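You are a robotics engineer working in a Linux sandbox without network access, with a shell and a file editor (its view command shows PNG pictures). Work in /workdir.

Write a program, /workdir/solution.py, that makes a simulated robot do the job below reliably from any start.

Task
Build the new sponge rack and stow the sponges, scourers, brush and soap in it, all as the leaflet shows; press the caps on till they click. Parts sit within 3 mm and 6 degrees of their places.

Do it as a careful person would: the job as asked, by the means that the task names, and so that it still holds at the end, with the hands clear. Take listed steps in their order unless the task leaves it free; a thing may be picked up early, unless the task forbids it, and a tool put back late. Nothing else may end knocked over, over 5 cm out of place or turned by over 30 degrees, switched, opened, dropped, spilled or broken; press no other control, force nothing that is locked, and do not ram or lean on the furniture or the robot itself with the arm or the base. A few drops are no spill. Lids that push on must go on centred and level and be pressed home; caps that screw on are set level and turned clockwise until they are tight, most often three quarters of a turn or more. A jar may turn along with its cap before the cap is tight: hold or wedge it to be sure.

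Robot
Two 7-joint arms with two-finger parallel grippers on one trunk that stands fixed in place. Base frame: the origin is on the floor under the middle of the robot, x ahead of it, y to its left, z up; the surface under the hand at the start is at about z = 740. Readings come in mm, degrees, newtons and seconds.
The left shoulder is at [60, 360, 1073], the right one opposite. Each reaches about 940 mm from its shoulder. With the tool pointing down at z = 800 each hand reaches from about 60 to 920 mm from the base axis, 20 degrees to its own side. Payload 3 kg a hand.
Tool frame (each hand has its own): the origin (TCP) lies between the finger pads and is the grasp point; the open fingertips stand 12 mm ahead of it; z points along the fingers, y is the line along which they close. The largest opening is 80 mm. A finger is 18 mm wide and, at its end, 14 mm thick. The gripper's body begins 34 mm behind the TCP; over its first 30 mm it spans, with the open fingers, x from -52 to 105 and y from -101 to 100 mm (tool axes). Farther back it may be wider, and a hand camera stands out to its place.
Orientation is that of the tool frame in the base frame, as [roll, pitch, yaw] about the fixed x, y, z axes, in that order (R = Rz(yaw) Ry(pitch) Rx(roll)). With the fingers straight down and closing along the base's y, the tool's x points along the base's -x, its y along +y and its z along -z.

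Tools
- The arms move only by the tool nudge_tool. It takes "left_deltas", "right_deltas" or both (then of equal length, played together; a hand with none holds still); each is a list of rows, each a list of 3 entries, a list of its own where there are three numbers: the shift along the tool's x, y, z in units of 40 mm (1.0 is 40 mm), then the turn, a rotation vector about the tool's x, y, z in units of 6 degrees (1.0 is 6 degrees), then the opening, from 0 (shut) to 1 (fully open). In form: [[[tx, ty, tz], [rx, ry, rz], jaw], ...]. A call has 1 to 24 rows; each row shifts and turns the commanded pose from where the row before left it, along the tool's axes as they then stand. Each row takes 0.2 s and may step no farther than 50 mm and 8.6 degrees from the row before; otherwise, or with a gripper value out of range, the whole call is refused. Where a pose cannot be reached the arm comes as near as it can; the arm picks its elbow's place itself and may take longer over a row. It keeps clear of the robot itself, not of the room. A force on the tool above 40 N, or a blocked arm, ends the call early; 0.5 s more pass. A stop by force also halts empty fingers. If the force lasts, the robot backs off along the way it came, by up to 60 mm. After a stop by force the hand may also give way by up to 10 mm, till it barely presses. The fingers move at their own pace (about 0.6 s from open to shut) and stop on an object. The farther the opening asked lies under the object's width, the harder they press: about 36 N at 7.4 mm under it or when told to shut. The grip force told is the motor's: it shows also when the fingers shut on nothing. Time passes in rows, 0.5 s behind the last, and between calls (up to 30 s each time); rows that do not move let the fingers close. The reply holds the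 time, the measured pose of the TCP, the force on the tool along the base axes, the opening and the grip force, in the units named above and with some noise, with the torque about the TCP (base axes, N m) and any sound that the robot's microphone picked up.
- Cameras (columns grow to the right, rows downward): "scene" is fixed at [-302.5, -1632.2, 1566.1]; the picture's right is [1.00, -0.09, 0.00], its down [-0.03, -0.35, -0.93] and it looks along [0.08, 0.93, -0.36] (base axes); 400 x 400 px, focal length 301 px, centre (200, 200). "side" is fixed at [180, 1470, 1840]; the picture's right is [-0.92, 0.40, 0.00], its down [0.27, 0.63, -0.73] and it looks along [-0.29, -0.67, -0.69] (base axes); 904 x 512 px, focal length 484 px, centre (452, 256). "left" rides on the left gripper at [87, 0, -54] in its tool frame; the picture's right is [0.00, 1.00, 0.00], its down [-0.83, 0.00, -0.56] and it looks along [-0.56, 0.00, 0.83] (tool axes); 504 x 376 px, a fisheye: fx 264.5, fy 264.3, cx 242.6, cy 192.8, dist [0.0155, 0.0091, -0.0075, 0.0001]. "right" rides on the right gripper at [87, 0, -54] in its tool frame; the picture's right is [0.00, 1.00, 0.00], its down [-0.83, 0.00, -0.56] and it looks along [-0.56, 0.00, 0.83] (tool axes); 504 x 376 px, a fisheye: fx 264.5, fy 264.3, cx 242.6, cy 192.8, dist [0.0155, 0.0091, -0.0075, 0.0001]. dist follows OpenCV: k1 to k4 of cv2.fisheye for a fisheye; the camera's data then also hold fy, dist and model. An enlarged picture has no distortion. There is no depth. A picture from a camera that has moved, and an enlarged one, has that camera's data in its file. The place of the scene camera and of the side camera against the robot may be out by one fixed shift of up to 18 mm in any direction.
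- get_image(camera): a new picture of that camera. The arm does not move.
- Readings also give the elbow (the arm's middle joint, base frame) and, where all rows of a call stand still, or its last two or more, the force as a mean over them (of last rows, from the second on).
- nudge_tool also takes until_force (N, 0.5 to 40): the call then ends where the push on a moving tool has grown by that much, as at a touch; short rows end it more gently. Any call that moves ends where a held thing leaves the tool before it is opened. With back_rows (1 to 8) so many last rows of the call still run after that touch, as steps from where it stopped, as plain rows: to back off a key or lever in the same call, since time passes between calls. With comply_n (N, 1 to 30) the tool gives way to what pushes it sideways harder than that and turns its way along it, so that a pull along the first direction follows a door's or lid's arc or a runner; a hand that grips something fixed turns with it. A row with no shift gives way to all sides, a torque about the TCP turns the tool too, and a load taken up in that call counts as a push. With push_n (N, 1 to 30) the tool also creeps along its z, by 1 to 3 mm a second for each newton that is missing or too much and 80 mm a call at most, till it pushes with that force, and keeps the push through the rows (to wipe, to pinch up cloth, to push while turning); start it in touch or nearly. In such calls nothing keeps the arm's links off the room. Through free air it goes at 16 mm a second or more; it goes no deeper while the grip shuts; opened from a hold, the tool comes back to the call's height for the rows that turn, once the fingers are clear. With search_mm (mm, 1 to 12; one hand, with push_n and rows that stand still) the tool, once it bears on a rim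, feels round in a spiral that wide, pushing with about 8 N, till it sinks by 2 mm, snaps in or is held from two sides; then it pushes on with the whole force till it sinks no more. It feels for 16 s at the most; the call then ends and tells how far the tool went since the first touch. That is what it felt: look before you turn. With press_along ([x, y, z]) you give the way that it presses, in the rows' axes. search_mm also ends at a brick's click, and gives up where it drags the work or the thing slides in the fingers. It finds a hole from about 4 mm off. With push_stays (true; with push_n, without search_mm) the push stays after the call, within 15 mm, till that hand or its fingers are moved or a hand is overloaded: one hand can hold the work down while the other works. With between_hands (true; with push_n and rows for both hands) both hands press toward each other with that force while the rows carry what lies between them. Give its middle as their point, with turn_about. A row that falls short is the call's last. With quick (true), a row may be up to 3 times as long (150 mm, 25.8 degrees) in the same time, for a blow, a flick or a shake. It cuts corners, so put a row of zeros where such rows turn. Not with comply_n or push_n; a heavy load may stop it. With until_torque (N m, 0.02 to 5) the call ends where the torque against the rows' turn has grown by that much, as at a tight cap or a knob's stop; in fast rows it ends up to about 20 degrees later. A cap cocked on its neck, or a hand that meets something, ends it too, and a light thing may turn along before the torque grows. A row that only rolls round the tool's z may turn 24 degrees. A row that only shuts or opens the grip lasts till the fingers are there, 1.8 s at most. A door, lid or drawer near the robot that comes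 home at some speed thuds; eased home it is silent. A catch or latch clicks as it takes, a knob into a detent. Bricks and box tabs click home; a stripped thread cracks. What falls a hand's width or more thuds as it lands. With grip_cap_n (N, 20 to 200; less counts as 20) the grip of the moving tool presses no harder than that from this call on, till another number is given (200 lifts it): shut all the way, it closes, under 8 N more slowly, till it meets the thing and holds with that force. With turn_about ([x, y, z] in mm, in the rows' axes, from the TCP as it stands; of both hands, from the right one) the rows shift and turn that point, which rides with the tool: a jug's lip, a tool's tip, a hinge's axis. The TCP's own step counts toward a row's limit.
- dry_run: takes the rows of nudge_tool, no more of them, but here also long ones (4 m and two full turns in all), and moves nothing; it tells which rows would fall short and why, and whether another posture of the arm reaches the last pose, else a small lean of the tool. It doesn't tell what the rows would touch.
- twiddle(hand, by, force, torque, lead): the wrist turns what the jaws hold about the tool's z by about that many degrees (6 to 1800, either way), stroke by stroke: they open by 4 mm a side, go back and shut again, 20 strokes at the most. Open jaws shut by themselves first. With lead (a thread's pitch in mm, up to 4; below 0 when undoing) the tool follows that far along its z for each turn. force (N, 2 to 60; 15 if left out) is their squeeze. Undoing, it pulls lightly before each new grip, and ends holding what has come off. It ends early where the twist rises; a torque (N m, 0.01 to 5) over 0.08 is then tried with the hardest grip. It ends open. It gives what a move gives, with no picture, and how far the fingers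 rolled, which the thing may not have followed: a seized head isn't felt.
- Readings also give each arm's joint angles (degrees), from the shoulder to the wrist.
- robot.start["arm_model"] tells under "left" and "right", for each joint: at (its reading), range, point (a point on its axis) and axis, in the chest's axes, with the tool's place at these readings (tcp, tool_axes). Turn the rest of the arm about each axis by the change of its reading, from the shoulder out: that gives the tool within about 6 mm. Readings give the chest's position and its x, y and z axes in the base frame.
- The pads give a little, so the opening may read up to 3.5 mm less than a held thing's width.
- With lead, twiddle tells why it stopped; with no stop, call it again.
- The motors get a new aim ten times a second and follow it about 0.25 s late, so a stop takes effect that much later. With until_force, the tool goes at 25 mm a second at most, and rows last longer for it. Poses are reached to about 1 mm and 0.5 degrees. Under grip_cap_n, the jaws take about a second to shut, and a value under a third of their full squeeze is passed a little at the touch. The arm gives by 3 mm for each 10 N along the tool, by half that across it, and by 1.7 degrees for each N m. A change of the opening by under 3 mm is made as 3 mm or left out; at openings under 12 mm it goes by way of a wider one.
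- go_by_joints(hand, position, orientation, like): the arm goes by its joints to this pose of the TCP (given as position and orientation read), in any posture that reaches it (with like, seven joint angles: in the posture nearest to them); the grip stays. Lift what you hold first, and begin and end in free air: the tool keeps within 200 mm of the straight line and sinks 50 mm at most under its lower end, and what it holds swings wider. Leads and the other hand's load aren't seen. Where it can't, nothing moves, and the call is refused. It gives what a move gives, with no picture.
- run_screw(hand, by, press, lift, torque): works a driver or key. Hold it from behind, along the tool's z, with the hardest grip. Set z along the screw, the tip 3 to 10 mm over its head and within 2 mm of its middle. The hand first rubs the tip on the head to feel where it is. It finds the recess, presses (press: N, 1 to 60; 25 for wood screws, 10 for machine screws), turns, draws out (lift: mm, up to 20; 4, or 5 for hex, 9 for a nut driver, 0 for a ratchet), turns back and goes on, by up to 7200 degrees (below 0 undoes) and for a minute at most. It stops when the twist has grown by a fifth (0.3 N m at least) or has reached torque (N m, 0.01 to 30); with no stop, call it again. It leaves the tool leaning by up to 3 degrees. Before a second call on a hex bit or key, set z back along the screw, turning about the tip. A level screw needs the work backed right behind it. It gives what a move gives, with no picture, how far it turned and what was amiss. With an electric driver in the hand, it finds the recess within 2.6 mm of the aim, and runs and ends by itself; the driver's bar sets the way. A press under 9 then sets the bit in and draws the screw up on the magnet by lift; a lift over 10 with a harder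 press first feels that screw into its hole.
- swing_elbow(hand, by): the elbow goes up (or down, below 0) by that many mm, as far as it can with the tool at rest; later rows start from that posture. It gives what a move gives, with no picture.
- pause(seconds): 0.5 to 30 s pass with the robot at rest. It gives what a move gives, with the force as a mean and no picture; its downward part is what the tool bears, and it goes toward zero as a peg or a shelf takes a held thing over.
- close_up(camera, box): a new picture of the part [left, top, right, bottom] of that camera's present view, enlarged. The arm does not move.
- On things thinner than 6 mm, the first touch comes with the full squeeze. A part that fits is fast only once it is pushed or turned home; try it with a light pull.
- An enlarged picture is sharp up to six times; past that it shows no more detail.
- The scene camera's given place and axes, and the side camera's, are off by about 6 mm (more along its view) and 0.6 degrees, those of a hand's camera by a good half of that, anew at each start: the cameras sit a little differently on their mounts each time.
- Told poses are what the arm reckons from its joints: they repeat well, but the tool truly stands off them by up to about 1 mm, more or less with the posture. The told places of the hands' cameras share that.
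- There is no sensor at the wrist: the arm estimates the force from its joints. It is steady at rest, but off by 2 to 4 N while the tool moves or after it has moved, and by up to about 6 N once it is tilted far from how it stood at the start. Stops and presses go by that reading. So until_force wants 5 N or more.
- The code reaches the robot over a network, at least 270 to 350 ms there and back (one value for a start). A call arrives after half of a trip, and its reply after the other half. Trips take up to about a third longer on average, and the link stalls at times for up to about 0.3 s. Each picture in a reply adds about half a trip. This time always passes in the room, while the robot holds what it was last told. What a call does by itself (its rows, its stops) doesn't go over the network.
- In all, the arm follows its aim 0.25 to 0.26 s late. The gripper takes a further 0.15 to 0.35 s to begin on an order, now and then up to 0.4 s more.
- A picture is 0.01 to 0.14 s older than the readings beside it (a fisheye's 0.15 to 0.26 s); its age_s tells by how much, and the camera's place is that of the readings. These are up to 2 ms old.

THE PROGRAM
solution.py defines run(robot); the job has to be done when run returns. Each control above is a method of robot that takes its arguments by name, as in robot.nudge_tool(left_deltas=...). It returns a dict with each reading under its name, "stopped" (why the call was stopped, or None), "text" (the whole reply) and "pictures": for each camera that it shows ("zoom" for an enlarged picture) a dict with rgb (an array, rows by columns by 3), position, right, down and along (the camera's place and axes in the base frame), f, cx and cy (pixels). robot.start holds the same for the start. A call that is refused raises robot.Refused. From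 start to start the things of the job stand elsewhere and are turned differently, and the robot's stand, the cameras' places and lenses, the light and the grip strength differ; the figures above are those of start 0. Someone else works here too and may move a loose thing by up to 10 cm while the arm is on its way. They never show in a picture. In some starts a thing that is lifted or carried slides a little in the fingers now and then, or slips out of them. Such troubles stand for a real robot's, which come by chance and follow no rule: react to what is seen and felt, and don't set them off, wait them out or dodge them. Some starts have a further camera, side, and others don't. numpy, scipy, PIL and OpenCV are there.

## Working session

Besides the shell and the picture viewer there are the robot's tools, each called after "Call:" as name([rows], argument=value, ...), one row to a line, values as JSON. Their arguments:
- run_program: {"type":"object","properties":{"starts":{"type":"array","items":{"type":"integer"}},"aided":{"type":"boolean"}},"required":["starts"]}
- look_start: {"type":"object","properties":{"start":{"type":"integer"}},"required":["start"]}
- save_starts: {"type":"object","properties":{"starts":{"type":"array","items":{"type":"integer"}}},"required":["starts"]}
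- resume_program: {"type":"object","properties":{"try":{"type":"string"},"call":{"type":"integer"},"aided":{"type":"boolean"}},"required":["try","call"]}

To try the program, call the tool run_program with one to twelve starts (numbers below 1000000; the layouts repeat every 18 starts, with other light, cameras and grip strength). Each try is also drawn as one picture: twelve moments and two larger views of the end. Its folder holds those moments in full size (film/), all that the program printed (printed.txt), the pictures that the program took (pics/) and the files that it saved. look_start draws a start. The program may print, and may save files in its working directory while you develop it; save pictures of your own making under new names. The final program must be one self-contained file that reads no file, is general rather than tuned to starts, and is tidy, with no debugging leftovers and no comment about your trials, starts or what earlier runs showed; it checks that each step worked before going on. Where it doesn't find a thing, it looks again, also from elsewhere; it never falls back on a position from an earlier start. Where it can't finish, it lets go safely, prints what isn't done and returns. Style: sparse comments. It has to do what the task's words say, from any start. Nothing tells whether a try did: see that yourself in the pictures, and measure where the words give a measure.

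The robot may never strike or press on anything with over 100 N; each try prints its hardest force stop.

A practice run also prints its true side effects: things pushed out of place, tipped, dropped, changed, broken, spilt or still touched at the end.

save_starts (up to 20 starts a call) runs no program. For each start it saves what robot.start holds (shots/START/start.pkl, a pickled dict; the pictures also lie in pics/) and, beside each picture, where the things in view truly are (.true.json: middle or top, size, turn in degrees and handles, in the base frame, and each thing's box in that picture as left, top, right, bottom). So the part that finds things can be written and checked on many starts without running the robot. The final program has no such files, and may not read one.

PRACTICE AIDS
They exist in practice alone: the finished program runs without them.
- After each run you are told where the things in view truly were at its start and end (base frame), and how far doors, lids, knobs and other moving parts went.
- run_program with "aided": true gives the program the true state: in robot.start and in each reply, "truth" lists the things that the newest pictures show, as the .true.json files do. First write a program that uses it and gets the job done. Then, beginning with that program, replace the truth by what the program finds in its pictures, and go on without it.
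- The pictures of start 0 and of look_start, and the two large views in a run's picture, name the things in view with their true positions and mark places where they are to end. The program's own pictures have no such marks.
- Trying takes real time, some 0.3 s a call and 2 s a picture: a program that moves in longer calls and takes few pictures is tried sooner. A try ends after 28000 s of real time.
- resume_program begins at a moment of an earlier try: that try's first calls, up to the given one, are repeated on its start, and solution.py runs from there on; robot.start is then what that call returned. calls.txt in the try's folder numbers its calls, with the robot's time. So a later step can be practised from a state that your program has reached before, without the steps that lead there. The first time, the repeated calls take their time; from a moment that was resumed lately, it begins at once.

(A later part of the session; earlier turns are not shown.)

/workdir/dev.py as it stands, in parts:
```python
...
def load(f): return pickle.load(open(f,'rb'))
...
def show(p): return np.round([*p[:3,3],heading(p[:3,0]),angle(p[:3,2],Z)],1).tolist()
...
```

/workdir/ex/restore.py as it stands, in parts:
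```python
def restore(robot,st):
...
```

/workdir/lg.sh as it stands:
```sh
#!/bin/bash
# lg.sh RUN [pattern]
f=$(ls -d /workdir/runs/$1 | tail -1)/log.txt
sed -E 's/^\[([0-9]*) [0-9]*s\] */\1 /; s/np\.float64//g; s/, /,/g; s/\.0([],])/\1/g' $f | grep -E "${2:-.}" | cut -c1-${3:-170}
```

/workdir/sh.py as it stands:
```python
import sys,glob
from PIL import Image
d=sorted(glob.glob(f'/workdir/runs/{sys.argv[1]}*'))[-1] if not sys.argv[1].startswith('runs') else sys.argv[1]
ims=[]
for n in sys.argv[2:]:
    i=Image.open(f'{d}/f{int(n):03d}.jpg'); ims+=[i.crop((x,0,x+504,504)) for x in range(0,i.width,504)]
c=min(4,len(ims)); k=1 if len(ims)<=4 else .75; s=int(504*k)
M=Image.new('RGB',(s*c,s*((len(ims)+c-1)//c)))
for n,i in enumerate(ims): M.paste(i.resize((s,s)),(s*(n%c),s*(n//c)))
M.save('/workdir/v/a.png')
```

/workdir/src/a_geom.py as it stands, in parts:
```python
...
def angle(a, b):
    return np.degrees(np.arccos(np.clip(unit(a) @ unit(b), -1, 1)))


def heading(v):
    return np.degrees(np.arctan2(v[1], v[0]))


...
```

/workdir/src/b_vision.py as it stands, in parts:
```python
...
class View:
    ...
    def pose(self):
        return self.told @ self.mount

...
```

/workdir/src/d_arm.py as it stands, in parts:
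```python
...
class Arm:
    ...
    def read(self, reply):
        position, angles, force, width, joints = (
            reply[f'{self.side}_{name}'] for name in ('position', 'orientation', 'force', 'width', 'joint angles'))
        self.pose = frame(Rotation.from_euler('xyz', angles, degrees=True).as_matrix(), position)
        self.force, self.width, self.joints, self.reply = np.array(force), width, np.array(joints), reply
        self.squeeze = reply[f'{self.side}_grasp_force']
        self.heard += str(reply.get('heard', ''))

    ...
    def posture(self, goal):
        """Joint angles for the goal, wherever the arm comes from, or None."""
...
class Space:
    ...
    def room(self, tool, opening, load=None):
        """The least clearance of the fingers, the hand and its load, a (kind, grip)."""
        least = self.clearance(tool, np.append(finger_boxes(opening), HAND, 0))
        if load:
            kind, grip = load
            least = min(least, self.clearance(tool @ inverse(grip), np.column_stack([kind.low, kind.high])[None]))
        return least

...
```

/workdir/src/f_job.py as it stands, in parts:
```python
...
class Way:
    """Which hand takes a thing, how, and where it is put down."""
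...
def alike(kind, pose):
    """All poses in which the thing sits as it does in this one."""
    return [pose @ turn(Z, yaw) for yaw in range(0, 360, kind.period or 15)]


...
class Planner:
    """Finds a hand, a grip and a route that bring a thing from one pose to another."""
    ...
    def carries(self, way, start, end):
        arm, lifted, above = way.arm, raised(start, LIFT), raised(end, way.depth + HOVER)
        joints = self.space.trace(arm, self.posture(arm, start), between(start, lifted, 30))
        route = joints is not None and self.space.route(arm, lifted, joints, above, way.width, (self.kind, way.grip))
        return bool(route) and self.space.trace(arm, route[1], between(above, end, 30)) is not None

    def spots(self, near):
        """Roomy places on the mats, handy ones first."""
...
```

```bash
cd /workdir; ./lg.sh 019_start4 'STOCK' 1500; ./lg.sh 019_start4 'TROUB|MISS|SEARCH|SLID|DETOUR|FAILED|plan|SITS' 150 | head -50; ls runs/019_start4 | grep -v '^[ft][0-9]' | tr '\n' ' '
```

```text
196 STOCK [('base',[572.7,89,739.3,-89,0]),('leaflet',[688.1,106.9,739.5,-90,0]),('sponge basket',[495.6,353.8,750.3,3,0]),('brush basket',[513.7,539.9,750.4,178.7,0]),('yellow sponge',[449.7,-150,748.4,92.8,0]),('green sponge',[559.3,-307.2,748.7,153.7,0]),('red sponge',[449.6,-270.4,748.9,91.8,0]),('blue sponge',[667.7,-348.9,746.7,102.4,12.1]),('brush',[368.5,-197.4,748.1,-0,0]),('soap',[618.6,-209.9,749,155.7,0]),('cap',[376.3,-356,739.2,-2.9,14.6]),('cap',[329.9,-92.6,748.9,75.6,90]),('scourer',[626.5,-125.3,748,0,0]),('scourer',[717.5,-208.3,737.8,0,0]),('drip pan',[352.8,170.7,749,100.3,0]),('tall post',[465.5,3.2,749.2,0.6,0]),('tall post',[454.2,213,749,0.1,0]),('short post',[462.1,63,748.9,-0.3,0]),('short post',[457.2,152.8,748.9,2.3,0])] mats [([454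,-425,750,90,0],[135,234]),([492.2,413.6,750,2.7,0],[160,125]),([413.7,105,750,2.7,0],[75,151]),([504,-211,750,90,0],[131,158])] cpu 132
196 plan drip pan left  slant 0->0 yaw -80->-269 grip [-44,41,17] open 15 goal [572.7,89,746.3,-89,0] 1.3s
204 plan drip pan left  slant 0->0 yaw -80->-269 grip [-44,41,17] open 15 goal [572.9,88,746.6,-89,0] 1.3s
214 grip SLID drip pan [0.46] best 0.46 [0,-0.3,-1.4] [-2.3,-0.4,0.1] f24
229 SITS drip pan [0.8,0.7] 0.5 0.4
229 plan short post left  slant 0->0 yaw -43->-44 grip [-0,0,42] open 36 goal [570.6,222,746.6,1,0] 0.8s
237 plan short post left  slant 0->0 yaw -43->-44 grip [-0,0,42] open 36 goal [570,222.7,745.7,0.9,0] 0.8s
261 SITS short post [-0.2,0.3] 0.3 0.0
261 plan short post left  slant 0->0 yaw -45->-44 grip [-0,0,42] open 36 goal [574.2,-45.2,745.7,0.9,0] 0.8s
270 plan short post left  slant 0->0 yaw -46->-44 grip [-0,0,42] open 36 goal [575.7,-45.6,746,1.1,0] 0.7s
293 SITS short post [-0.9,-0] 0.3 0.0
293 plan sponge basket left  slant 0->0 yaw -87->1 grip [0,0,26] open 22.4 goal [572.3,88.7,770,91.1,0] 0.1s
309 plan sponge basket left  slant 0->0 yaw -87->1 grip [0,0,26] open 22.4 goal [572.7,88.5,770,91.1,0] 0.1s
334 SITS sponge basket [-0.2,0] 1.2 0.3
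334 plan yellow sponge left  slant 0->0 yaw -87->-89 grip [0,-0,28] open 66 goal [571.7,146.5,773,90.8,0] 0.5s
344 plan yellow sponge left  slant 0->0 yaw -87->-89 grip [0,-0,25] open 66 goal [571.5,146.6,773,90.8,0] 0.6s
352 TROUBLE in pick the fingers have no proper hold of the yellow sponge
355 plan red sponge left  slant 0->0 yaw -88->-89 grip [10,-0,24] open 73 goal [573,30.6,773,90.8,0] 0.9s
364 plan red sponge left  slant 0->0 yaw -88->-89 grip [10,-0,24] open 73 goal [573.3,30.7,773,90.7,0] 0.9s
387 SITS red sponge [-0.6,-1.1] 1.2 0.5
387 plan yellow sponge left  slant 0->0 yaw -87->-89 grip [0,-0,25] open 66 goal [571.8,146.7,773,90.7,0] 0.5s
396 plan yellow sponge left  slant 0->0 yaw -88->-89 grip [0,-0,25] open 66 goal [571.6,146.6,773,90.8,0] 0.5s
419 SITS yellow sponge [0.3,-0.9] 1.2 0.4
419 TROUBLE in plan no hand can bring the green sponge to its place
419 plan blue sponge right  slant 2->10 yaw -257->-269 grip [11,0,21] open 73 goal [573.1,30.6,797,90.8,0] 0.6s
432 plan blue sponge right  slant 1->10 yaw -258->-269 grip [11,0,21] open 73 goal [573.8,31.3,797,90.8,0] 0.6s
458 SITS blue sponge [-0,-1.4] 0.5 0.3
458 TROUBLE in plan no hand can bring the green sponge to its place
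458 TROUBLE in plan no hand can bring the green sponge to its place
458 TROUBLE in plan no hand can bring the green sponge to its place
458 TROUBLE in plan no hand can bring the green sponge to its place
458 TROUBLE in plan no hand can bring the green sponge to its place
458 TROUBLE in plan no hand can bring the green sponge to its place
458 TROUBLE in plan no hand can bring the green sponge to its place
458 TROUBLE in plan no hand can bring the green sponge to its place
458 TROUBLE in finish the green sponge will not go into its place
calls.txt film film.png joints.txt log.txt pics printed.txt solution.py state196.pkl state224.pkl state229.pkl state257.pkl state261.pkl state289.pkl state293.pkl state330.pkl state334.pkl state355.pkl state383.pkl state387.pkl state415.pkl state419.pkl state454.pkl state458.pkl survey.pkl 
```

```bash
cd /workdir; cat ex/restore.py; cat dev.py; ls runs/019_start4/film
```

```text
def restore(robot,st):
    S=Job.__new__(Job); S.arms=[Arm.__new__(Arm) for _ in range(2)]; S.left,S.right=S.arms
    for a,d,l in zip(S.arms,st['arms'],st['lens']): a.__dict__.update(d); a.lens=l; a.robot=robot; a.reply={}
    S.base,S.leaflet,S.stock=Thing(BASE),Thing(LEAFLET),[Thing(k) for k in STOCK]
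    for t,(p,pl) in zip([S.base,S.leaflet]+S.stock,st['things']): t.pose,t.placed=p,pl
    S.mats,S.fixed,S.floor=st['mats'],st['fixed'],st['floor']; S.active=getattr(S,st['active']); S.hold=None
    S.clicked={S.stock[k] for k in st['clicked']}; S.steps=leaflet_steps(S.base); S.slots=sum(S.steps,[])
    for l,(k,n,d) in zip(S.slots,st['slots']): l.thing,l.tries,l.done=(None if k is None else S.stock[k]),n,d
    for l,a in zip(S.slots,st.get('allow',[])): l.allowance=a
    return S
import glob,pickle,json,os,sys,time
for _f in sorted(glob.glob('/workdir/src/[a-y]_*.py')): exec(compile(open(_f).read(),_f,'exec'))
from PIL import Image
np.set_printoptions(suppress=True,linewidth=200)
def load(f): return pickle.load(open(f,'rb'))
def tile(ims,out='v/a.png',cols=4,scale=1):
    ims=[cv2.resize(i,None,fx=scale,fy=scale,interpolation=cv2.INTER_AREA) for i in ims]
    w=max(i.shape[1] for i in ims);h=max(i.shape[0] for i in ims)
    M=np.zeros((h*((len(ims)+cols-1)//cols),w*cols,3),np.uint8)
    for k,i in enumerate(ims): M[(k//cols)*h:(k//cols)*h+i.shape[0],(k%cols)*w:(k%cols)*w+i.shape[1]]=i
    Image.fromarray(M).save(out)
def draw(view,items,label='',spacing=4):
    im=np.clip(255*(view.rgb/230.)**0.8,0,255).astype(np.uint8)
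    for shape,pose in items:
        P=apply(pose,shape.points)
        for a,b,s,cue,n in shape.edges(view,pose,spacing):
            for u in view.project(P[a]+(P[b]-P[a])*s[:,None]): im[int(np.clip(round(u[1]),0,im.shape[0]-1)),int(np.clip(round(u[0]),0,im.shape[1]-1))]=(255,0,60)
    cv2.putText(im,label,(3,14),0,.5,(255,255,0)); return im
def show(p): return np.round([*p[:3,3],heading(p[:3,0]),angle(p[:3,2],Z)],1).tolist()
def truth(s):
    things={}
    for f in glob.glob(f'/workdir/shots/{s}/pics/*.true.json'):
        for t in json.load(open(f))['things']: things[(t['name'],tuple(t['centre']))]=t
    return list(things.values())
def unpack(d):
    v=View.__new__(View); v.__dict__.update(d); v.cues={}
    if v.rgb.ndim<3: v.rgb=cv2.imdecode(v.rgb,1); v.free=cv2.imdecode(v.free,0)
    return v
KINDS={k.name:k for k in STOCK+[BASE,LEAFLET]}
00_0s.png
01_36s.png
02_70s.png
03_90s.png
04_169s.png
05_255s.png
06_372s.png
07_525s.png
08_732s.png
09_861s.png
10_1010s.png
11_1120s.png
```

View /workdir/runs/019_start4/film.png

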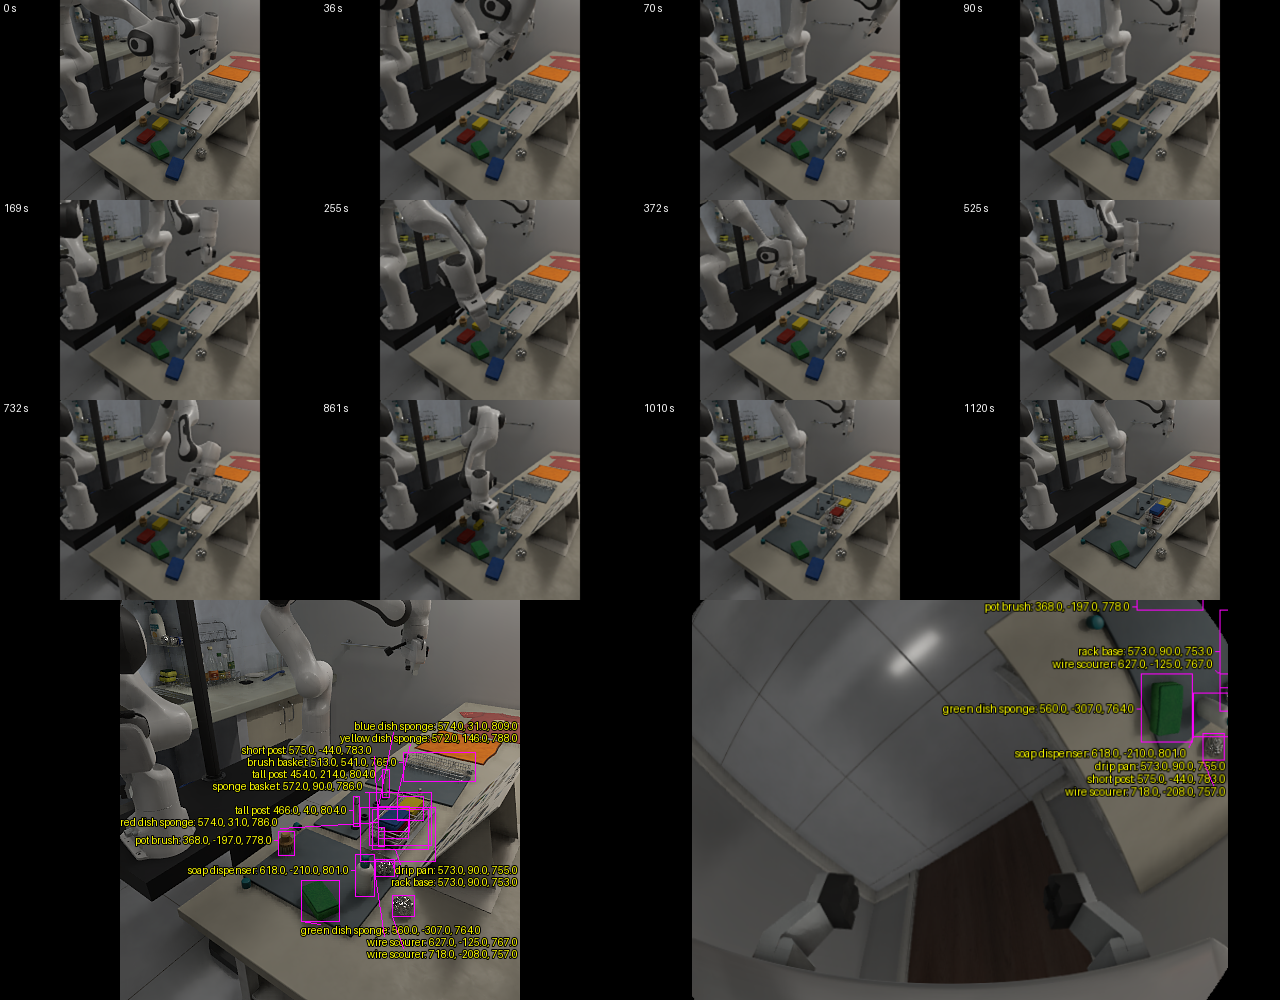

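```bash
cd /workdir; cat > t15.py <<'E'
exec(open('dev.py').read()); exec(open('ex/restore.py').read())
S=restore(None,load(f'runs/{sys.argv[1]}/state{sys.argv[2]}.pkl'))
slot=[l for l in S.slots if not l.done and l.kind.name==sys.argv[3]][0]
things=[t for t in S.stock if t.kind is slot.kind and all(s.thing is not t for s in S.slots)]
goals=alike(slot.kind,slot.goal)
print('goal',show(slot.goal))
for thing in things:
  P=Planner(S,thing); print(show(thing.pose))
  picks=P.picks(thing.pose); print(len(picks),'picks')
  for cost,grip,w,o in sorted(picks,key=lambda p:p[0])[:int(sys.argv[4])]:
    tool=thing.pose@grip
    s='%.0f slant %.0f yaw %.0f'%(cost,angle(tool[:3,2],-Z),heading(tool[:3,1])-90)
    for arm in S.arms:
        ok=P.posture(arm,tool) is not None
        s+=f' | {arm.side} {int(ok)}'
        if ok:
          for g in goals[:2]:
            T=g@grip; r=P.room(T,w+6); p=arm.posture(T) is not None; q=P.posture(arm,T) is not None
            s+=' (%.0f %.1f %d%d%s)'%(heading(T[:3,1])-90,r,p,q,' C%d'%P.carries(Way(arm,grip,w,o,depth=slot.depth),tool,T) if q else '')
    print(s)
  print('spots',np.round(P.spots((thing.pose[:3,3]+goals[0][:3,3])/2)).tolist())
E
python t15.py 019_start4 458 'green sponge' 14; for a in 0 1; do python - <<E
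exec(open('dev.py').read()); exec(open('ex/restore.py').read())
S=restore(None,load('runs/019_start4/state458.pkl'))
a=S.arms[$a]; print(a.limits.tolist(), a.pivots.round().tolist())
E
done
```

```text
goal [572.1, 147.3, 801.0, -89.2, 0.0]
[559.3, -307.2, 748.7, 153.7, 0.0]
0 picks
spots [[489.0, -139.0, 750.0], [525.0, -347.0, 750.0], [585.0, -377.0, 750.0], [489.0, -279.0, 750.0], [525.0, -407.0, 750.0], [635.0, -417.0, 750.0]]
[[-164.0, 164.0], [-99.0, 99.0], [-164.0, 164.0], [6.0, 174.0], [-164.0, 164.0], [-33.0, 179.0], [-209.0, 119.0]] [[60.0, 360.0, 1073.0], [60.0, 360.0, 1073.0], [24.0, 368.0, 1387.0], [102.0, 344.0, 1396.0], [432.0, 245.0, 1207.0], [432.0, 245.0, 1207.0], [516.0, 220.0, 1100.0]]
[[-164.0, 164.0], [-99.0, 99.0], [-164.0, 164.0], [6.0, 174.0], [-164.0, 164.0], [-33.0, 179.0], [-209.0, 119.0]] [[60.0, -360.0, 1073.0], [60.0, -360.0, 1073.0], [56.0, -360.0, 1389.0], [138.0, -350.0, 1390.0], [496.0, -307.0, 1234.0], [496.0, -307.0, 1234.0], [583.0, -296.0, 1127.0]]
```

```bash
cd /workdir; for s in 5 11 12; do echo "=== $s"; ./lg.sh 019_start$s 'STOCK' 1500;  ./lg.sh 019_start$s 'TROUB|MISS|SEARCH|SLID|DETOUR|FAILED|held|force' 150 | uniq | head -20; ls runs/019_start$s/state* | sort -V | tail -1; done
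```

```text
=== 5
203 STOCK [('base',[557.8,147.4,738.8,-91.2,0]),('leaflet',[697.1,150,739.8,-90.3,0]),('sponge basket',[485.9,400.8,751,3.2,0]),('brush basket',[520.6,590,750.3,38,0]),('yellow sponge',[449.8,-98.4,749.7,92.6,0]),('green sponge',[544.4,-252.4,749,102.6,0]),('red sponge',[438.9,-308.9,746.2,82.5,9.9]),('blue sponge',[543.4,-116.1,749.2,121.3,0]),('brush',[440,-219.8,748.2,-0,0]),('soap',[626.4,-249.1,749.2,-91.3,0]),('cap',[386.4,-33.2,749,0.7,0]),('cap',[374.1,-266.4,748.6,-0.1,0]),('scourer',[656.8,-56.2,748.4,0,0]),('scourer',[719.9,-167.8,738.5,0,0]),('drip pan',[381.6,150.4,748.7,89.9,0]),('tall post',[456.4,45.7,749.3,-0.1,0]),('tall post',[455.8,255.4,748.8,0.3,0]),('short post',[455.9,195.5,748.6,2.1,0]),('short post',[456,105.5,749.1,1.3,0])] mats [([480.9,462.2,750,2.9,0],[160,125]),([409,151,750,90,0],[149,73]),([504,-159,750,90,0],[129,158])] cpu 130
336 left in row 17 (left hand): the force on the tool changed by as much as was a  [556.9,146.4,798.3] [1.3,1.9,0.5] 2.4
337 left in row 3 (left hand): the force on the tool changed by as much as was as  [557.2,146.9,798.3] [1,1.1,1.9] 2.4
360 left in row 3 (left hand): the held thing left the tool; the commanded pose i  [448.5,-98.3,774.3] [0.6,1.7,3.7] 40.5
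399 right in row 2 (right hand): the held thing left the tool; the commanded pose   [439.3,-312.7,769.9] [0.6,1,1.4] 40.5
415 TROUBLE in plan no hand can bring the green sponge to its place
430 right in row 2 (right hand): the held thing left the tool; the commanded pose   [544.8,-117.5,769.7] [0.2,0.3,3.9] 40.5
446 TROUBLE in plan no hand can bring the green sponge to its place
446 TROUBLE in finish the green sponge will not go into its place
runs/019_start5/state446.pkl
=== 11
265 STOCK [('base',[619,209.6,738.5,-84.9,0]),('leaflet',[739,148.9,738.7,-92.5,0]),('sponge basket',[540,452,750.2,2.2,0]),('brush basket',[474,570.6,750.6,177.5,0]),('yellow sponge',[676.9,-205.7,749.7,98.7,0]),('green sponge',[590.6,-170.8,750.2,88.4,0]),('red sponge',[500.3,-170.9,749.3,91.3,0]),('blue sponge',[590.3,-50.2,749.4,85.9,0]),('brush',[417,-259.2,744.1,3.2,14.2]),('soap',[775.2,-120.8,740,76.8,0]),('cap',[415.8,-1.4,748.8,-0.6,0]),('cap',[516.7,-48.4,749.2,3.2,0]),('scourer',[677.7,-24.6,748.2,0,0]),('scourer',[677.5,-109.8,748.6,0,0]),('drip pan',[422.5,210.2,749.3,88.3,0]),('tall post',[493.6,103.6,748.9,-1.6,0]),('tall post',[499,313.2,749,0.1,0]),('short post',[494.9,163.3,748.6,1,0]),('short post',[497.2,253.3,748.8,-1.7,0])] mats [([450.2,209.3,750,88.3,0],[150,74]),([536.9,512.5,750,2.2,0],[159,125]),([555,-110,750,0,0],[159,130])] cpu 141
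181 SEARCH soap
286 left in row 3 (left hand): the force on the tool passed its limit at 40 N (th  [380.2,189.5,766.4] [1.9,-1.7,2.1] 2.3
327 left in row 12 (left hand): the force on the tool changed by as much as was a  [606.4,343.9,789] [1.6,-1.7,-0.2] 15.1
360 left in row 12 (left hand): the force on the tool changed by as much as was a  [632.2,76.7,789.3] [0.9,-0.7,0] 15.1
397 left in row 16 (left hand): the force on the tool changed by as much as was a  [619.7,209.6,797] [0.9,-2.3,0.4] 2.6
426 right in row 2 (right hand): the held thing left the tool; the commanded pose   [677.9,-208.1,776.5] [0.6,1.1,-1.4] 41.3
442 TROUBLE in plan no hand can bring the red sponge to its place
442 TROUBLE in finish the red sponge will not go into its place
runs/019_start11/state442.pkl
=== 12
196 STOCK [('base',[505.5,303.2,738.6,-89.9,0]),('leaflet',[640.9,282.5,739.9,-90.6,0]),('sponge basket',[438.2,552.8,750.2,174.1,0]),('brush basket',[421,717.6,750.7,173.5,0]),('yellow sponge',[315.2,-115.7,749,1.7,0]),('green sponge',[490.3,-69.5,748.4,88.7,0]),('red sponge',[399.5,-70.2,749,91.7,0]),('blue sponge',[489.5,49.3,749.2,86.1,0]),('brush',[285.7,-30.5,745.2,2.1,19.6]),('soap',[594.7,100.1,749.2,16.4,0]),('cap',[383.6,121.2,749.8,-179.3,90]),('cap',[496.8,-159.9,740.5,-3.3,27.7]),('scourer',[657.6,1.8,738.8,0,0]),('scourer',[636.7,-88.7,744.6,0,0]),('drip pan',[332.3,300.1,749.4,90,0]),('tall post',[405.8,195.2,748.9,-1.6,0]),('tall post',[405.4,405.2,748.9,-1.2,0]),('short post',[405.6,345.2,748.7,0.9,0]),('short post',[405.5,255.2,748.9,4,0])] mats [([443.9,612.6,750,84.1,0],[125,159]),([360,300,750,90,0],[150,74]),([455,-11,750,0,0],[159,129])] cpu 127
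210 left in row 14 (left hand): the force on the tool changed by as much as was a  [373.2,300.2,767.6] [-0.3,-0.5,1.8] 6.3
212 left in row 2 (left hand): the force on the tool passed its limit at 40 N (th  [373.2,300.2,767.7] [-0.2,-0.9,1.2] 2.5
218 grip SLID drip pan [0.77] best 0.77 [0.1,-0.5,-2.7] [-0.2,-0,0.2] f25
221 left in row 3 (left hand): the force on the tool changed by as much as was as  [547.2,305.1,770.5] [-1.5,-1.3,3.9] 2.1
230 MISS drip pan [0.3,1.4] 6.0 1.6
286 left in row 12 (left hand): the force on the tool changed by as much as was a  [505.8,436.4,787.6] [-1,1.1,1.9] 14.7
318 left in row 12 (left hand): the force on the tool changed by as much as was a  [506.1,168.9,787.6] [-0.8,-0.6,0.5] 14.7
355 left in row 16 (left hand): the force on the tool changed by as much as was a  [506.3,302.8,797.1] [-0.6,0.3,0.3] 2.5
383 left in row 2 (left hand): the held thing left the tool; the commanded pose i  [314.9,-116,776.1] [-0.2,0.1,0.6] 40.7
391 left in row 3 (left hand): the force on the tool changed by as much as was as  [506.4,362.2,800] [-1.2,-0.2,1.4] 40.7
421 left in row 1 (left hand): the held thing left the tool; the commanded pose i  [400,-69.5,772.7] [0.6,-0.9,2] 40.7
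421 TROUBLE in pick the left arm was stopped: stopped in row 1 (left hand): the held thing left the tool; the commanded pose is now the measured one
479 left in row 2 (left hand): the held thing left the tool; the commanded pose i  [490.3,-68.1,774.4] [0.1,-0.4,4] 40.5
628 left in row 13 (left hand): the force on the tool changed by as much as was a  [507.4,303,894.9] [-0.8,-0.9,0.4] 2.5
661 left in row 7 (left hand): the force on the tool changed by as much as was as  [508.3,444.1,910] [0.9,-2.1,4.4] 21.0
674 left in row 11 (left hand): the force on the tool changed by as much as was a {'heard': 'snap'} [506.5,436.5,931.6] [0,-0.6,-0.5] 0.0
677 TROUBLE in plan no hand can bring the cap to its place
677 TROUBLE in finish the cap will not go into its place
runs/019_start12/state677.pkl
```

```bash
cd /workdir; python t15.py 019_start5 446 'green sponge' 8;python t15.py 019_start11 442 'red sponge' 8;python t15.py 019_start12 677 'cap' 8; sed -n '/^28[0-9] /p' runs/019_start11/joints.txt | cut -c1-170;  ./lg.sh 019_start11 | grep -E '^2(7|8)[0-9] '; sed -n '/^2\(0[7-9]\|1[0-9]\|2[0-3]\) /p' runs/019_start12/joints.txt | cut -c1-170; ./lg.sh 019_start12 | grep -E '^2(0|1|2)[0-9] '; grep -i 'hardest\|force' runs/019_start1[12]/printed.txt
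```

```text
goal [560.4, 205.2, 800.5, -91.2, 0.0]
[544.4, -252.4, 749.0, 102.6, 0.0]
0 picks
spots [[529.0, -115.0, 750.0], [469.0, -105.0, 750.0], [589.0, -145.0, 750.0], [539.0, -185.0, 750.0], [409.0, -125.0, 750.0], [587.0, 416.0, 750.0]]
goal [624.4, 151.4, 771.8, -85.0, 0.0]
[500.3, -170.9, 749.3, 91.3, 0.0]
60 picks
0 slant 0 yaw -269 | left 0 | right 1 (-85 -2.8 00) (-265 -2.8 11 C1)
0 slant 0 yaw -89 | left 1 (-265 -2.8 00) (-85 -2.8 11 C1) | right 1 (-265 -2.8 11 C1) (-85 -2.8 00)
4 slant 0 yaw -269 | left 0 | right 1 (-85 -2.8 00) (-265 -2.8 11 C1)
4 slant 0 yaw -89 | left 1 (-265 -2.8 00) (-85 -2.8 11 C1) | right 1 (-265 -2.8 11 C1) (-85 -2.8 00)
5 slant 0 yaw -269 | left 0 | right 1 (-85 -0.3 00) (-265 -0.3 11 C1)
5 slant 0 yaw -89 | left 1 (-265 -0.3 00) (-85 -0.3 11 C1) | right 1 (-265 -0.3 11 C1) (-85 -0.3 00)
8 slant 0 yaw -269 | left 0 | right 1 (-85 -2.8 00) (-265 -2.8 11 C1)
8 slant 0 yaw -89 | left 1 (-265 -2.8 00) (-85 -2.8 11 C1) | right 1 (-265 -2.8 11 C1) (-85 -2.8 00)
spots [[459.0, -147.0, 750.0], [449.0, -87.0, 750.0], [431.0, 213.0, 750.0], [644.0, 445.0, 750.0], [434.0, 437.0, 750.0], [494.0, 439.0, 750.0]]
goal [505.7, 168.8, 897.5, -89.9, 0.0]
[496.8, -159.9, 740.5, -3.3, 27.7]
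0 picks
spots [[501.0, 5.0, 750.0], [511.0, -55.0, 750.0], [441.0, -5.0, 750.0], [461.0, 55.0, 750.0], [451.0, -65.0, 750.0], [401.0, 45.0, 750.0]]
280 nudge_tool left [381.3, 190.0, 810.7] [-179.9, -0.1, 88.3] [53.9, 7.3, -22.6, 161.6, 13.3, 12.2, -73.3] [1.0, -0.8, 2.3] 9.6 0.1
282 nudge_tool left [381.3, 190.0, 810.7] [-179.9, -0.1, 88.3] [53.9, 7.3, -22.6, 161.6, 13.3, 12.2, -73.3] [0.9, -0.8, 2.2] 9.6 0.1
283 nudge_tool left [380.8, 188.8, 766.3] [-179.9, -0.1, 88.3] [42.2, 17.4, -7.5, 158.5, 27.5, 4.8, -84.0] [0.2, 0.3, 4.8] 9.4 0.1
285 nudge_tool left [380.5, 189.3, 766.3] [179.9, 0.0, 88.3] [41.9, 17.4, -7.1, 158.7, 27.7, 4.5, -84.3] [1.0, -0.6, 4.9] 2.6 18.6
286 nudge_tool left [380.2, 189.5, 766.4] [179.9, 0.0, 88.3] [42.0, 17.4, -7.2, 158.7, 27.7, 4.5, -84.1] [1.9, -1.7, 2.1] 2.3 29.4
287 nudge_tool left [380.2, 189.5, 766.4] [179.9, 0.0, 88.3] [41.9, 17.4, -7.1, 158.7, 27.7, 4.5, -84.2] [1.2, -2.4, 1.3] 2.3 30.0
288 nudge_tool left [380.1, 189.6, 811.6] [179.9, 0.0, 88.3] [53.4, 6.9, -22.1, 161.9, 12.7, 11.9, -72.7] [1.1, -2.4, -1.9] 2.3 29.6
273 refine base [619.2,209.2,738.4,-84.9,0] 0.50 [0.1,-0.4,-0.1] f20
278 refine drip pan [422.7,210.2,749.1,88.3,0] 0.87 [0.2,0,-0.2] f21
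278 plan drip pan left  slant 0->0 yaw -92->-265 grip [-22,41,17] open 10 goal [619.2,209.2,745.4,-84.9,0] 1.5s
281 refine drip pan [422.2,210.3,750.1,88.3,0] 0.83 [-0.5,0.1,1] f22
281 refine drip pan [422.6,210.2,749.7,88.3,0] 0.86 [0.4,-0.1,-0.5] f23
284 fit drip pan 0.38 [0.1,-0,0.2] [0,0,0.5] f24
286 left in row 3 (left hand): the force on the tool passed its limit at 40 N (th  [380.2,189.5,766.4] [1.9,-1.7,2.1] 2.3
288 picked width 2.3 29.6
289 TRUE drip pan in tool [21.6,40.3,8.7] est [22.2,41,8.4] -92.0 0
289 grip drip pan [0.31] best 0.47 [-0.2,0.1,0.1] [-0.1,-0,0.2] f25
207 nudge_tool left [373.2, 301.1, 816.3] [179.8, -9.8, -90.0] [-22.5, 1.2, 37.7, 167.6, 44.4, 12.6, 61.6] [-1.1, -0.5, 0.3] 6.3 0.0
209 nudge_tool left [373.3, 300.1, 817.3] [179.8, -9.8, -90.0] [-22.4, 0.9, 37.7, 167.6, 44.4, 12.8, 61.8] [-1.6, -0.5, 0.0] 6.3 0.0
210 nudge_tool left [373.2, 300.2, 767.6] [179.8, -9.8, -90.0] [-22.3, 17.1, 36.2, 164.5, 44.6, -0.5, 57.9] [-0.3, -0.5, 1.8] 6.3 0.0
212 nudge_tool left [373.2, 300.2, 767.7] [179.8, -9.8, -90.0] [-22.3, 17.0, 36.2, 164.6, 44.6, -0.5, 57.9] [-0.2, -0.9, 1.2] 2.5 20.3
213 nudge_tool left [373.2, 300.1, 767.5] [179.9, -9.8, -90.0] [-22.4, 17.1, 36.3, 164.5, 44.6, -0.6, 57.8] [-0.2, -1.2, 1.6] 2.5 20.2
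214 nudge_tool left [373.2, 300.1, 767.5] [179.9, -9.8, -90.0] [-22.6, 17.1, 36.5, 164.5, 44.7, -0.7, 57.7] [-1.8, -2.4, 4.5] 2.1 35.4
215 nudge_tool left [372.9, 300.1, 812.9] [179.8, -9.8, -90.0] [-21.4, 2.3, 36.8, 167.4, 44.7, 11.6, 61.4] [-0.8, -1.9, -1.0] 2.1 35.9
217 nudge_tool left [546.8, 304.8, 798.9] [180.0, -9.8, -90.0] [-25.6, 24.4, 27.8, 138.8, -3.9, 19.4, 93.8] [-0.7, -0.5, 0.3] 2.1 36.0
219 nudge_tool left [546.6, 304.2, 796.6] [179.9, -9.8, -90.0] [-25.3, 24.7, 27.5, 138.7, -4.1, 19.3, 93.9] [-0.8, 0.0, 0.6] 2.1 36.5
220 nudge_tool left [546.6, 305.1, 773.0] [179.9, -9.6, -90.0] [-22.6, 28.3, 24.4, 137.8, -5.9, 16.4, 94.8] [-1.7, -1.7, 2.5] 2.1 36.4
221 nudge_tool left [547.2, 305.1, 770.5] [-180.0, -9.5, -89.9] [-22.1, 28.7, 23.8, 137.6, -6.0, 16.0, 94.9] [-1.5, -1.3, 3.9] 2.1 35.8
222 nudge_tool left [546.7, 305.3, 769.8] [-179.9, -10.1, -90.5] [-23.0, 29.0, 24.6, 137.6, -5.8, 15.9, 93.9] [-0.4, -0.6, 1.6] 8.4 0.1
223 nudge_tool left [546.6, 305.3, 789.8] [-179.9, -10.0, -90.5] [-24.7, 25.8, 26.7, 138.6, -4.0, 18.2, 92.9] [-1.2, -1.1, -0.3] 8.4 0.0
200 refine base [505.8,303.5,738.8,-89.9,0] 0.51 [0.3,0.3,0.2] f19
204 refine drip pan [332,300.6,748.8,90,0] 1.00 [-0.3,0.5,-0.7] f20
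204 plan drip pan left  slant 10->10 yaw -270->-270 grip [1,-41,17] open 6 goal [505.8,303.5,745.8,90.1,0] 1.5s
208 refine drip pan [332,299.3,749.5,90,0] 0.85 [0.1,-1.3,0.7] f21
208 refine drip pan [332,300,749.4,90,0] 0.89 [-0.1,0.8,-0] f22
210 left in row 14 (left hand): the force on the tool changed by as much as was a  [373.2,300.2,767.6] [-0.3,-0.5,1.8] 6.3
211 fit drip pan 0.84 [-0.1,-1,0.1] [-0,0,-0.2] f23
212 left in row 2 (left hand): the force on the tool passed its limit at 40 N (th  [373.2,300.2,767.7] [-0.2,-0.9,1.2] 2.5
215 picked width 2.1 35.9
216 TRUE drip pan in tool [-1.6,39.9,9.9] est [-0.5,41,10.1] -90.0 0
216 grip drip pan [0.79] best 0.79 [0.2,0.1,0.3] [-0.1,-0,0.3] f24
218 TRUE drip pan in tool [-1.4,40.8,12.8] est [-0.5,40.9,12.8] -90.0 0
218 grip SLID drip pan [0.77] best 0.77 [0.1,-0.5,-2.7] [-0.2,-0,0.2] f25
221 left in row 3 (left hand): the force on the tool changed by as much as was as  [547.2,305.1,770.5] [-1.5,-1.3,3.9] 2.1
221 release [-1.5 -1.3  3.9] width 2.1 thing [506.3,303.5,749.8,90.3,0.3]
225 == advance drip pan 1
```

```bash
cd /workdir; grep -n -i '40 N\|passed' runs/019_start11/calls.txt | head -3; sed -n '286,288p' runs/019_start11/calls.txt | cut -c1-300; cat runs/019_start11/printed.txt | tail -3; ./lg.sh 019_start12 'cap' | head -20
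```

```text
286 627.8 s nudge_tool
287 629.0 s nudge_tool
288 631.1 s nudge_tool
no hand can bring the red sponge to its place; trying again
Cannot go on: the red sponge will not go into its place
Not done: the red sponge is not in the rack; the green sponge is not in the rack; the blue sponge is not in the rack; the tall post is not in the rack; the tall post is not in the rack; the brush basket is not in the rack; the cap is not in the rack; the cap is not in the rack; the scourer is not in the rack; the scourer is not in the rack; the brush is not in the rack; the soap is not in the rack
144 cand cap [[394.5,130.7,755.9,-89.5,81.5],[491.4,-158.4,742.1,-2.4,2.7]] 5s
152 refine cap [383.6,121.2,749.8,-179.3,90] 0.60 [-1.3,0.5,-7.6] f8
152 cand cap [[491.4,-158.4,742.1,-2.4,2.7]] 6s
157 refine cap [496.8,-159.9,740.5,-3.3,27.7] 0.67 [1.5,-0.1,-2.6] f9
196 STOCK [('base',[505.5,303.2,738.6,-89.9,0]),('leaflet',[640.9,282.5,739.9,-90.6,0]),('sponge basket',[438.2,552.8,750.2,174.1,0]),('brush basket',[421,717.6,750.7,173
636 == advance cap 0
636 plan cap left  slant 0->90 yaw -89->-251 grip [2,8,11] open 34 goal [505.9,436.9,897.5,30.1,0] 0.8s
645 refine cap [383.7,120.8,749.5,-179.5,90] 0.77 [0.2,-0.4,-0.3] f123
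645 plan cap left  slant 0->90 yaw -89->73 grip [3,8,11] open 34 goal [506.1,436.7,897.5,0.1,0] 0.6s
648 refine cap [383.8,120.7,749.8,-178.8,90] 0.78 [-0.1,-0.2,0.3] f124
648 refine cap [383.7,120.8,749.8,-179.1,90] 0.78 [-0,0.2,-0] f125
651 fit cap 0.97 [0.2,-0.8,0.1] [0,-0,-0.1] f126
655 grip cap [0.99] best 0.99 [0.2,0,-0.8] [-0.2,-0.7,0] f127
658 grip cap [0.65] best 0.65 [0.1,0.1,0.8] [0.5,-0.2,0] f128
665 == advance cap 1
670 refine cap [505.7,437.1,899.6,1.2,0] 0.87 [-0.1,1,0.5] f129
670 SITS cap [-0.3,0.4] 2.1 0.0
677 == advance cap 0
677 TROUBLE in plan no hand can bring the cap to its place
677 == advance cap 1
```

```bash
cd /workdir; python sh.py 019_start12 9 8; ./lg.sh 019_start6 | grep -n -E 'advance brush [0-9]' | head -2; ./lg.sh 019_start6 'STOCK' 1500; ./lg.sh 019_start6 | sed -n '/advance brush 0/,$p' | cut -c1-150 | head -70
```

```text
381:803 == advance brush 0
414:868 == advance brush 1
193 STOCK [('base',[522.6,110.2,738.9,-88.9,0]),('leaflet',[651.7,123.5,741.4,-91.8,0]),('sponge basket',[445,355.1,750.8,2.6,0]),('brush basket',[502.6,542.9,750.9,152.4,0]),('yellow sponge',[400.1,-148.8,749,92.9,0]),('green sponge',[484.4,-321.9,749.3,65.2,0]),('red sponge',[399.7,-270.6,750,91.7,0]),('blue sponge',[489.8,-150.2,749.2,86.5,0]),('brush',[276.2,-305.9,743.4,-1.6,14.3]),('soap',[668.3,-167.8,740.2,47.2,0]),('cap',[328,-114.7,748.3,-0.4,0]),('cap',[332.2,-202.8,748.8,0.7,0]),('scourer',[584.5,-155,747.4,0,0]),('scourer',[663.2,-258,737.9,0,0]),('drip pan',[326.2,67.5,749.2,88.1,0]),('tall post',[408.2,5.2,748.8,0.6,0]),('tall post',[399,214.2,749.3,0.1,0]),('short post',[401.4,154.3,749.3,-0.2,0]),('short post',[405.6,64.8,749.3,-1.6,0])] mats [([444,-415,750,0,0],[224,145]),([357.3,106.9,750,2.5,0],[75,150]),([441.3,416.4,750,2.3,0],[160,125]),([454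,-209,750,0,0],[158,129])] cpu 128
803 == advance brush 0
803 plan brush right  slant 31->45 yaw 14->-13 grip [2,1,51] open 45 goal [522.8,139,870.5,-28.5,0] 1.1s
807 refine brush basket [523.8,109.9,868.9,91.4,0] 0.64 [0.2,-0.1,-0.5] f157
813 refine brush [276.6,-305.7,744.1,-1.6,14.7] 0.74 [0.3,0.1,0.6] f158
813 plan brush left  slant 15->0 yaw -1->2 grip [-0,-0,52] open 45 goal [523.1,138.9,870.5,1.4,0] 1.2s
813 rearrange right [-61,-17,62,160,31,56,2]
815 rearranged right [-3,-31,4,145,2,66,30]
816 rearrange left [8,-45,-41,145,-29,75,25]
818 rearranged left [-45,-31,4,145,2,66,-3]
824 refine brush [278.4,-306,744.8,-1.6,15.6] 0.75 [1.3,-0.4,0.6] f159
824 refine brush [277.6,-305.7,745,-1.8,15.4] 0.73 [-0.7,0.4,0.2] f160
827 fit brush 0.86 [0.9,-0.5,-0] [-0,0,0] f161
827 TROUBLE in pick the brush is not between the fingers
828 == advance soap 0
828 plan soap right  slant 0->0 yaw 17->-119 grip [-0,0,88] open 41 goal [521.7,196.9,870.5,-88.6,0] 0.7s
828 rearrange left [30,67,62,89,-80,70,113]
830 rearranged left [52,-6,20,121,2,65,70]
838 refine brush basket [523.5,111,869.6,91.2,0] 0.66 [-0.3,1.1,0.7] f162
842 refine soap [668.3,-168,739.9,47.9,0] 0.71 [-0,-0.1,-0.3] f163
842 plan soap right  slant 0->0 yaw 18->-119 grip [-0,0,88] open 41 goal [521.7,197.9,870.5,-88.8,0] 0.7s
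845 refine soap [667.4,-167.1,740.3,49.1,0] 0.79 [-0.9,0.9,0.4] f164
845 refine soap [668,-167.6,739.7,49.3,0] 0.71 [0.5,-0.5,-0.6] f165
848 fit soap 0.60 [-0.5,0.6,0.1] [0,-0,0] f166
851 picked width 21.1 35.3
852 TRUE soap dispenser in tool [0.8,-0.2,35] est [1.1,0,36.3] 49.0 0
852 grip soap [0.49] best 0.49 [-0,0.5,1.4] [0.5,0,-0] f167
855 TRUE soap dispenser in tool [0.1,0.2,34.4] est [1.1,0,36.3] -90.0 0
855 grip soap [0.65] best 0.65 [0.5,0.1,1.4] [-0,-0.3,-0] f168
858 release [-0.5 -0.7  1.8] width 21.1 thing [521.6,198.3,871,-88.8,0.1]
862 right  {'heard': 'thud'} [521.3,197,1022.6] [0.1,-0.4,-0.8] 79.6
862 == advance soap 1
868 refine soap [521.3,198.2,871.9,-88.8,0] 0.23 [-0.3,-0.1,0.9] f169
868 SITS soap [-0.4,0.2] 1.4 0.1
868 == advance brush 1
868 plan brush left  slant 15->0 yaw 0->-57 grip [-0,-0,52] open 45 goal [522.9,140,870.5,-58.8,0] 1.2s
876 refine brush basket [522.6,111,869.5,91.1,0] 0.75 [-1,0,-0.1] f170
876 rearrange left [92,7,-84,112,21,74,-119]
878 rearranged left [7,-6,8,121,1,65,-105]
883 refine brush [276.6,-305.9,743.8,1.2,14.4] 0.81 [-0.5,-0.2,-1.1] f171
883 plan brush left  slant 14->0 yaw 0->-60 grip [-0,0,52] open 45 goal [522,140,870.5,-58.9,0] 0.8s
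887 refine brush [278.4,-306.1,744.8,1.1,15.6] 0.78 [1.3,-0.3,0.8] f172
887 refine brush [277.6,-305.9,744.6,0.4,15] 0.76 [-0.6,0.2,-0.1] f173
890 fit brush 0.84 [1.3,-0.1,0] [0,0,0] f174
890 TROUBLE in pick the brush is not between the fingers
891 == advance brush 2
891 plan brush left  slant 15->0 yaw 0->-59 grip [-0,0,52] open 45 goal [522,140,870.5,-58.9,0] 0.8s
897 refine brush basket [522.7,111,869.6,91.1,0] 0.76 [0.1,-0,0.1] f175
903 refine brush [277.1,-306.1,743.9,0.4,15.1] 0.74 [-0.5,-0.1,-0.6] f176
903 plan brush left  slant 15->0 yaw -1->-60 grip [-0,0,52] open 45 goal [522.1,140,870.5,-58.9,0] 0.8s
906 refine brush [278.4,-306,744.7,0.3,15.7] 0.76 [1,0,0.7] f177
906 refine brush [277.7,-305.9,744.6,0.2,15.7] 0.73 [-0.7,0.1,-0.1] f178
909 fit brush 0.87 [1,-0.4,0] [-0,0,0.1] f179
909 TROUBLE in pick the brush is not between the fingers
910 == advance brush 3
910 plan brush left  slant 16->0 yaw -0->-59 grip [-0,0,52] open 45 goal [522.1,140,870.5,-58.9,0] 0.8s
916 refine brush basket [522.7,111,869.6,91.1,0] 0.76 [0.1,-0,-0] f180
922 refine brush [277.1,-306.2,744.1,0.1,15.2] 0.74 [-0.4,-0.2,-0.5] f181
922 plan brush left  slant 15->0 yaw -1->-60 grip [-0,0,52] open 45 goal [522.2,140,870.5,-58.9,0] 0.8s
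925 refine brush [278.5,-305.9,744.8,-0,15.7] 0.78 [1.1,0.2,0.6] f182
925 refine brush [277.8,-305.9,744.8,-0.2,15.7] 0.75 [-0.8,0,-0] f183
928 fit brush 0.86 [1,-0.2,0] [0,0,0] f184
928 TROUBLE in pick the brush is not between the fingers
929 == advance brush 4
929 plan brush left  slant 16->0 yaw -0->-59 grip [-0,-0,52] open 45 goal [522.2,140,870.5,-58.9,0] 0.8s
935 refine brush basket [522.6,111,869.6,91.1,0] 0.75 [-0.2,0,-0.1] f185
941 refine brush [276.2,-306,743.6,0.5,14] 0.80 [-0.7,0,-0.9] f186
941 plan brush left  slant 14->0 yaw -1->-60 grip [-0,0,52] open 45 goal [522,140,870.5,-58.9,0] 0.8s
945 refine brush [278.6,-306.1,744.8,0.6,15.7] 0.74 [1.5,-0.2,0.9] f187
945 refine brush [277.5,-305.8,744.5,0.6,15] 0.72 [-0.7,0.2,-0.2] f188
948 fit brush 0.84 [1.1,-0.1,0] [-0,-0,0] f189
```

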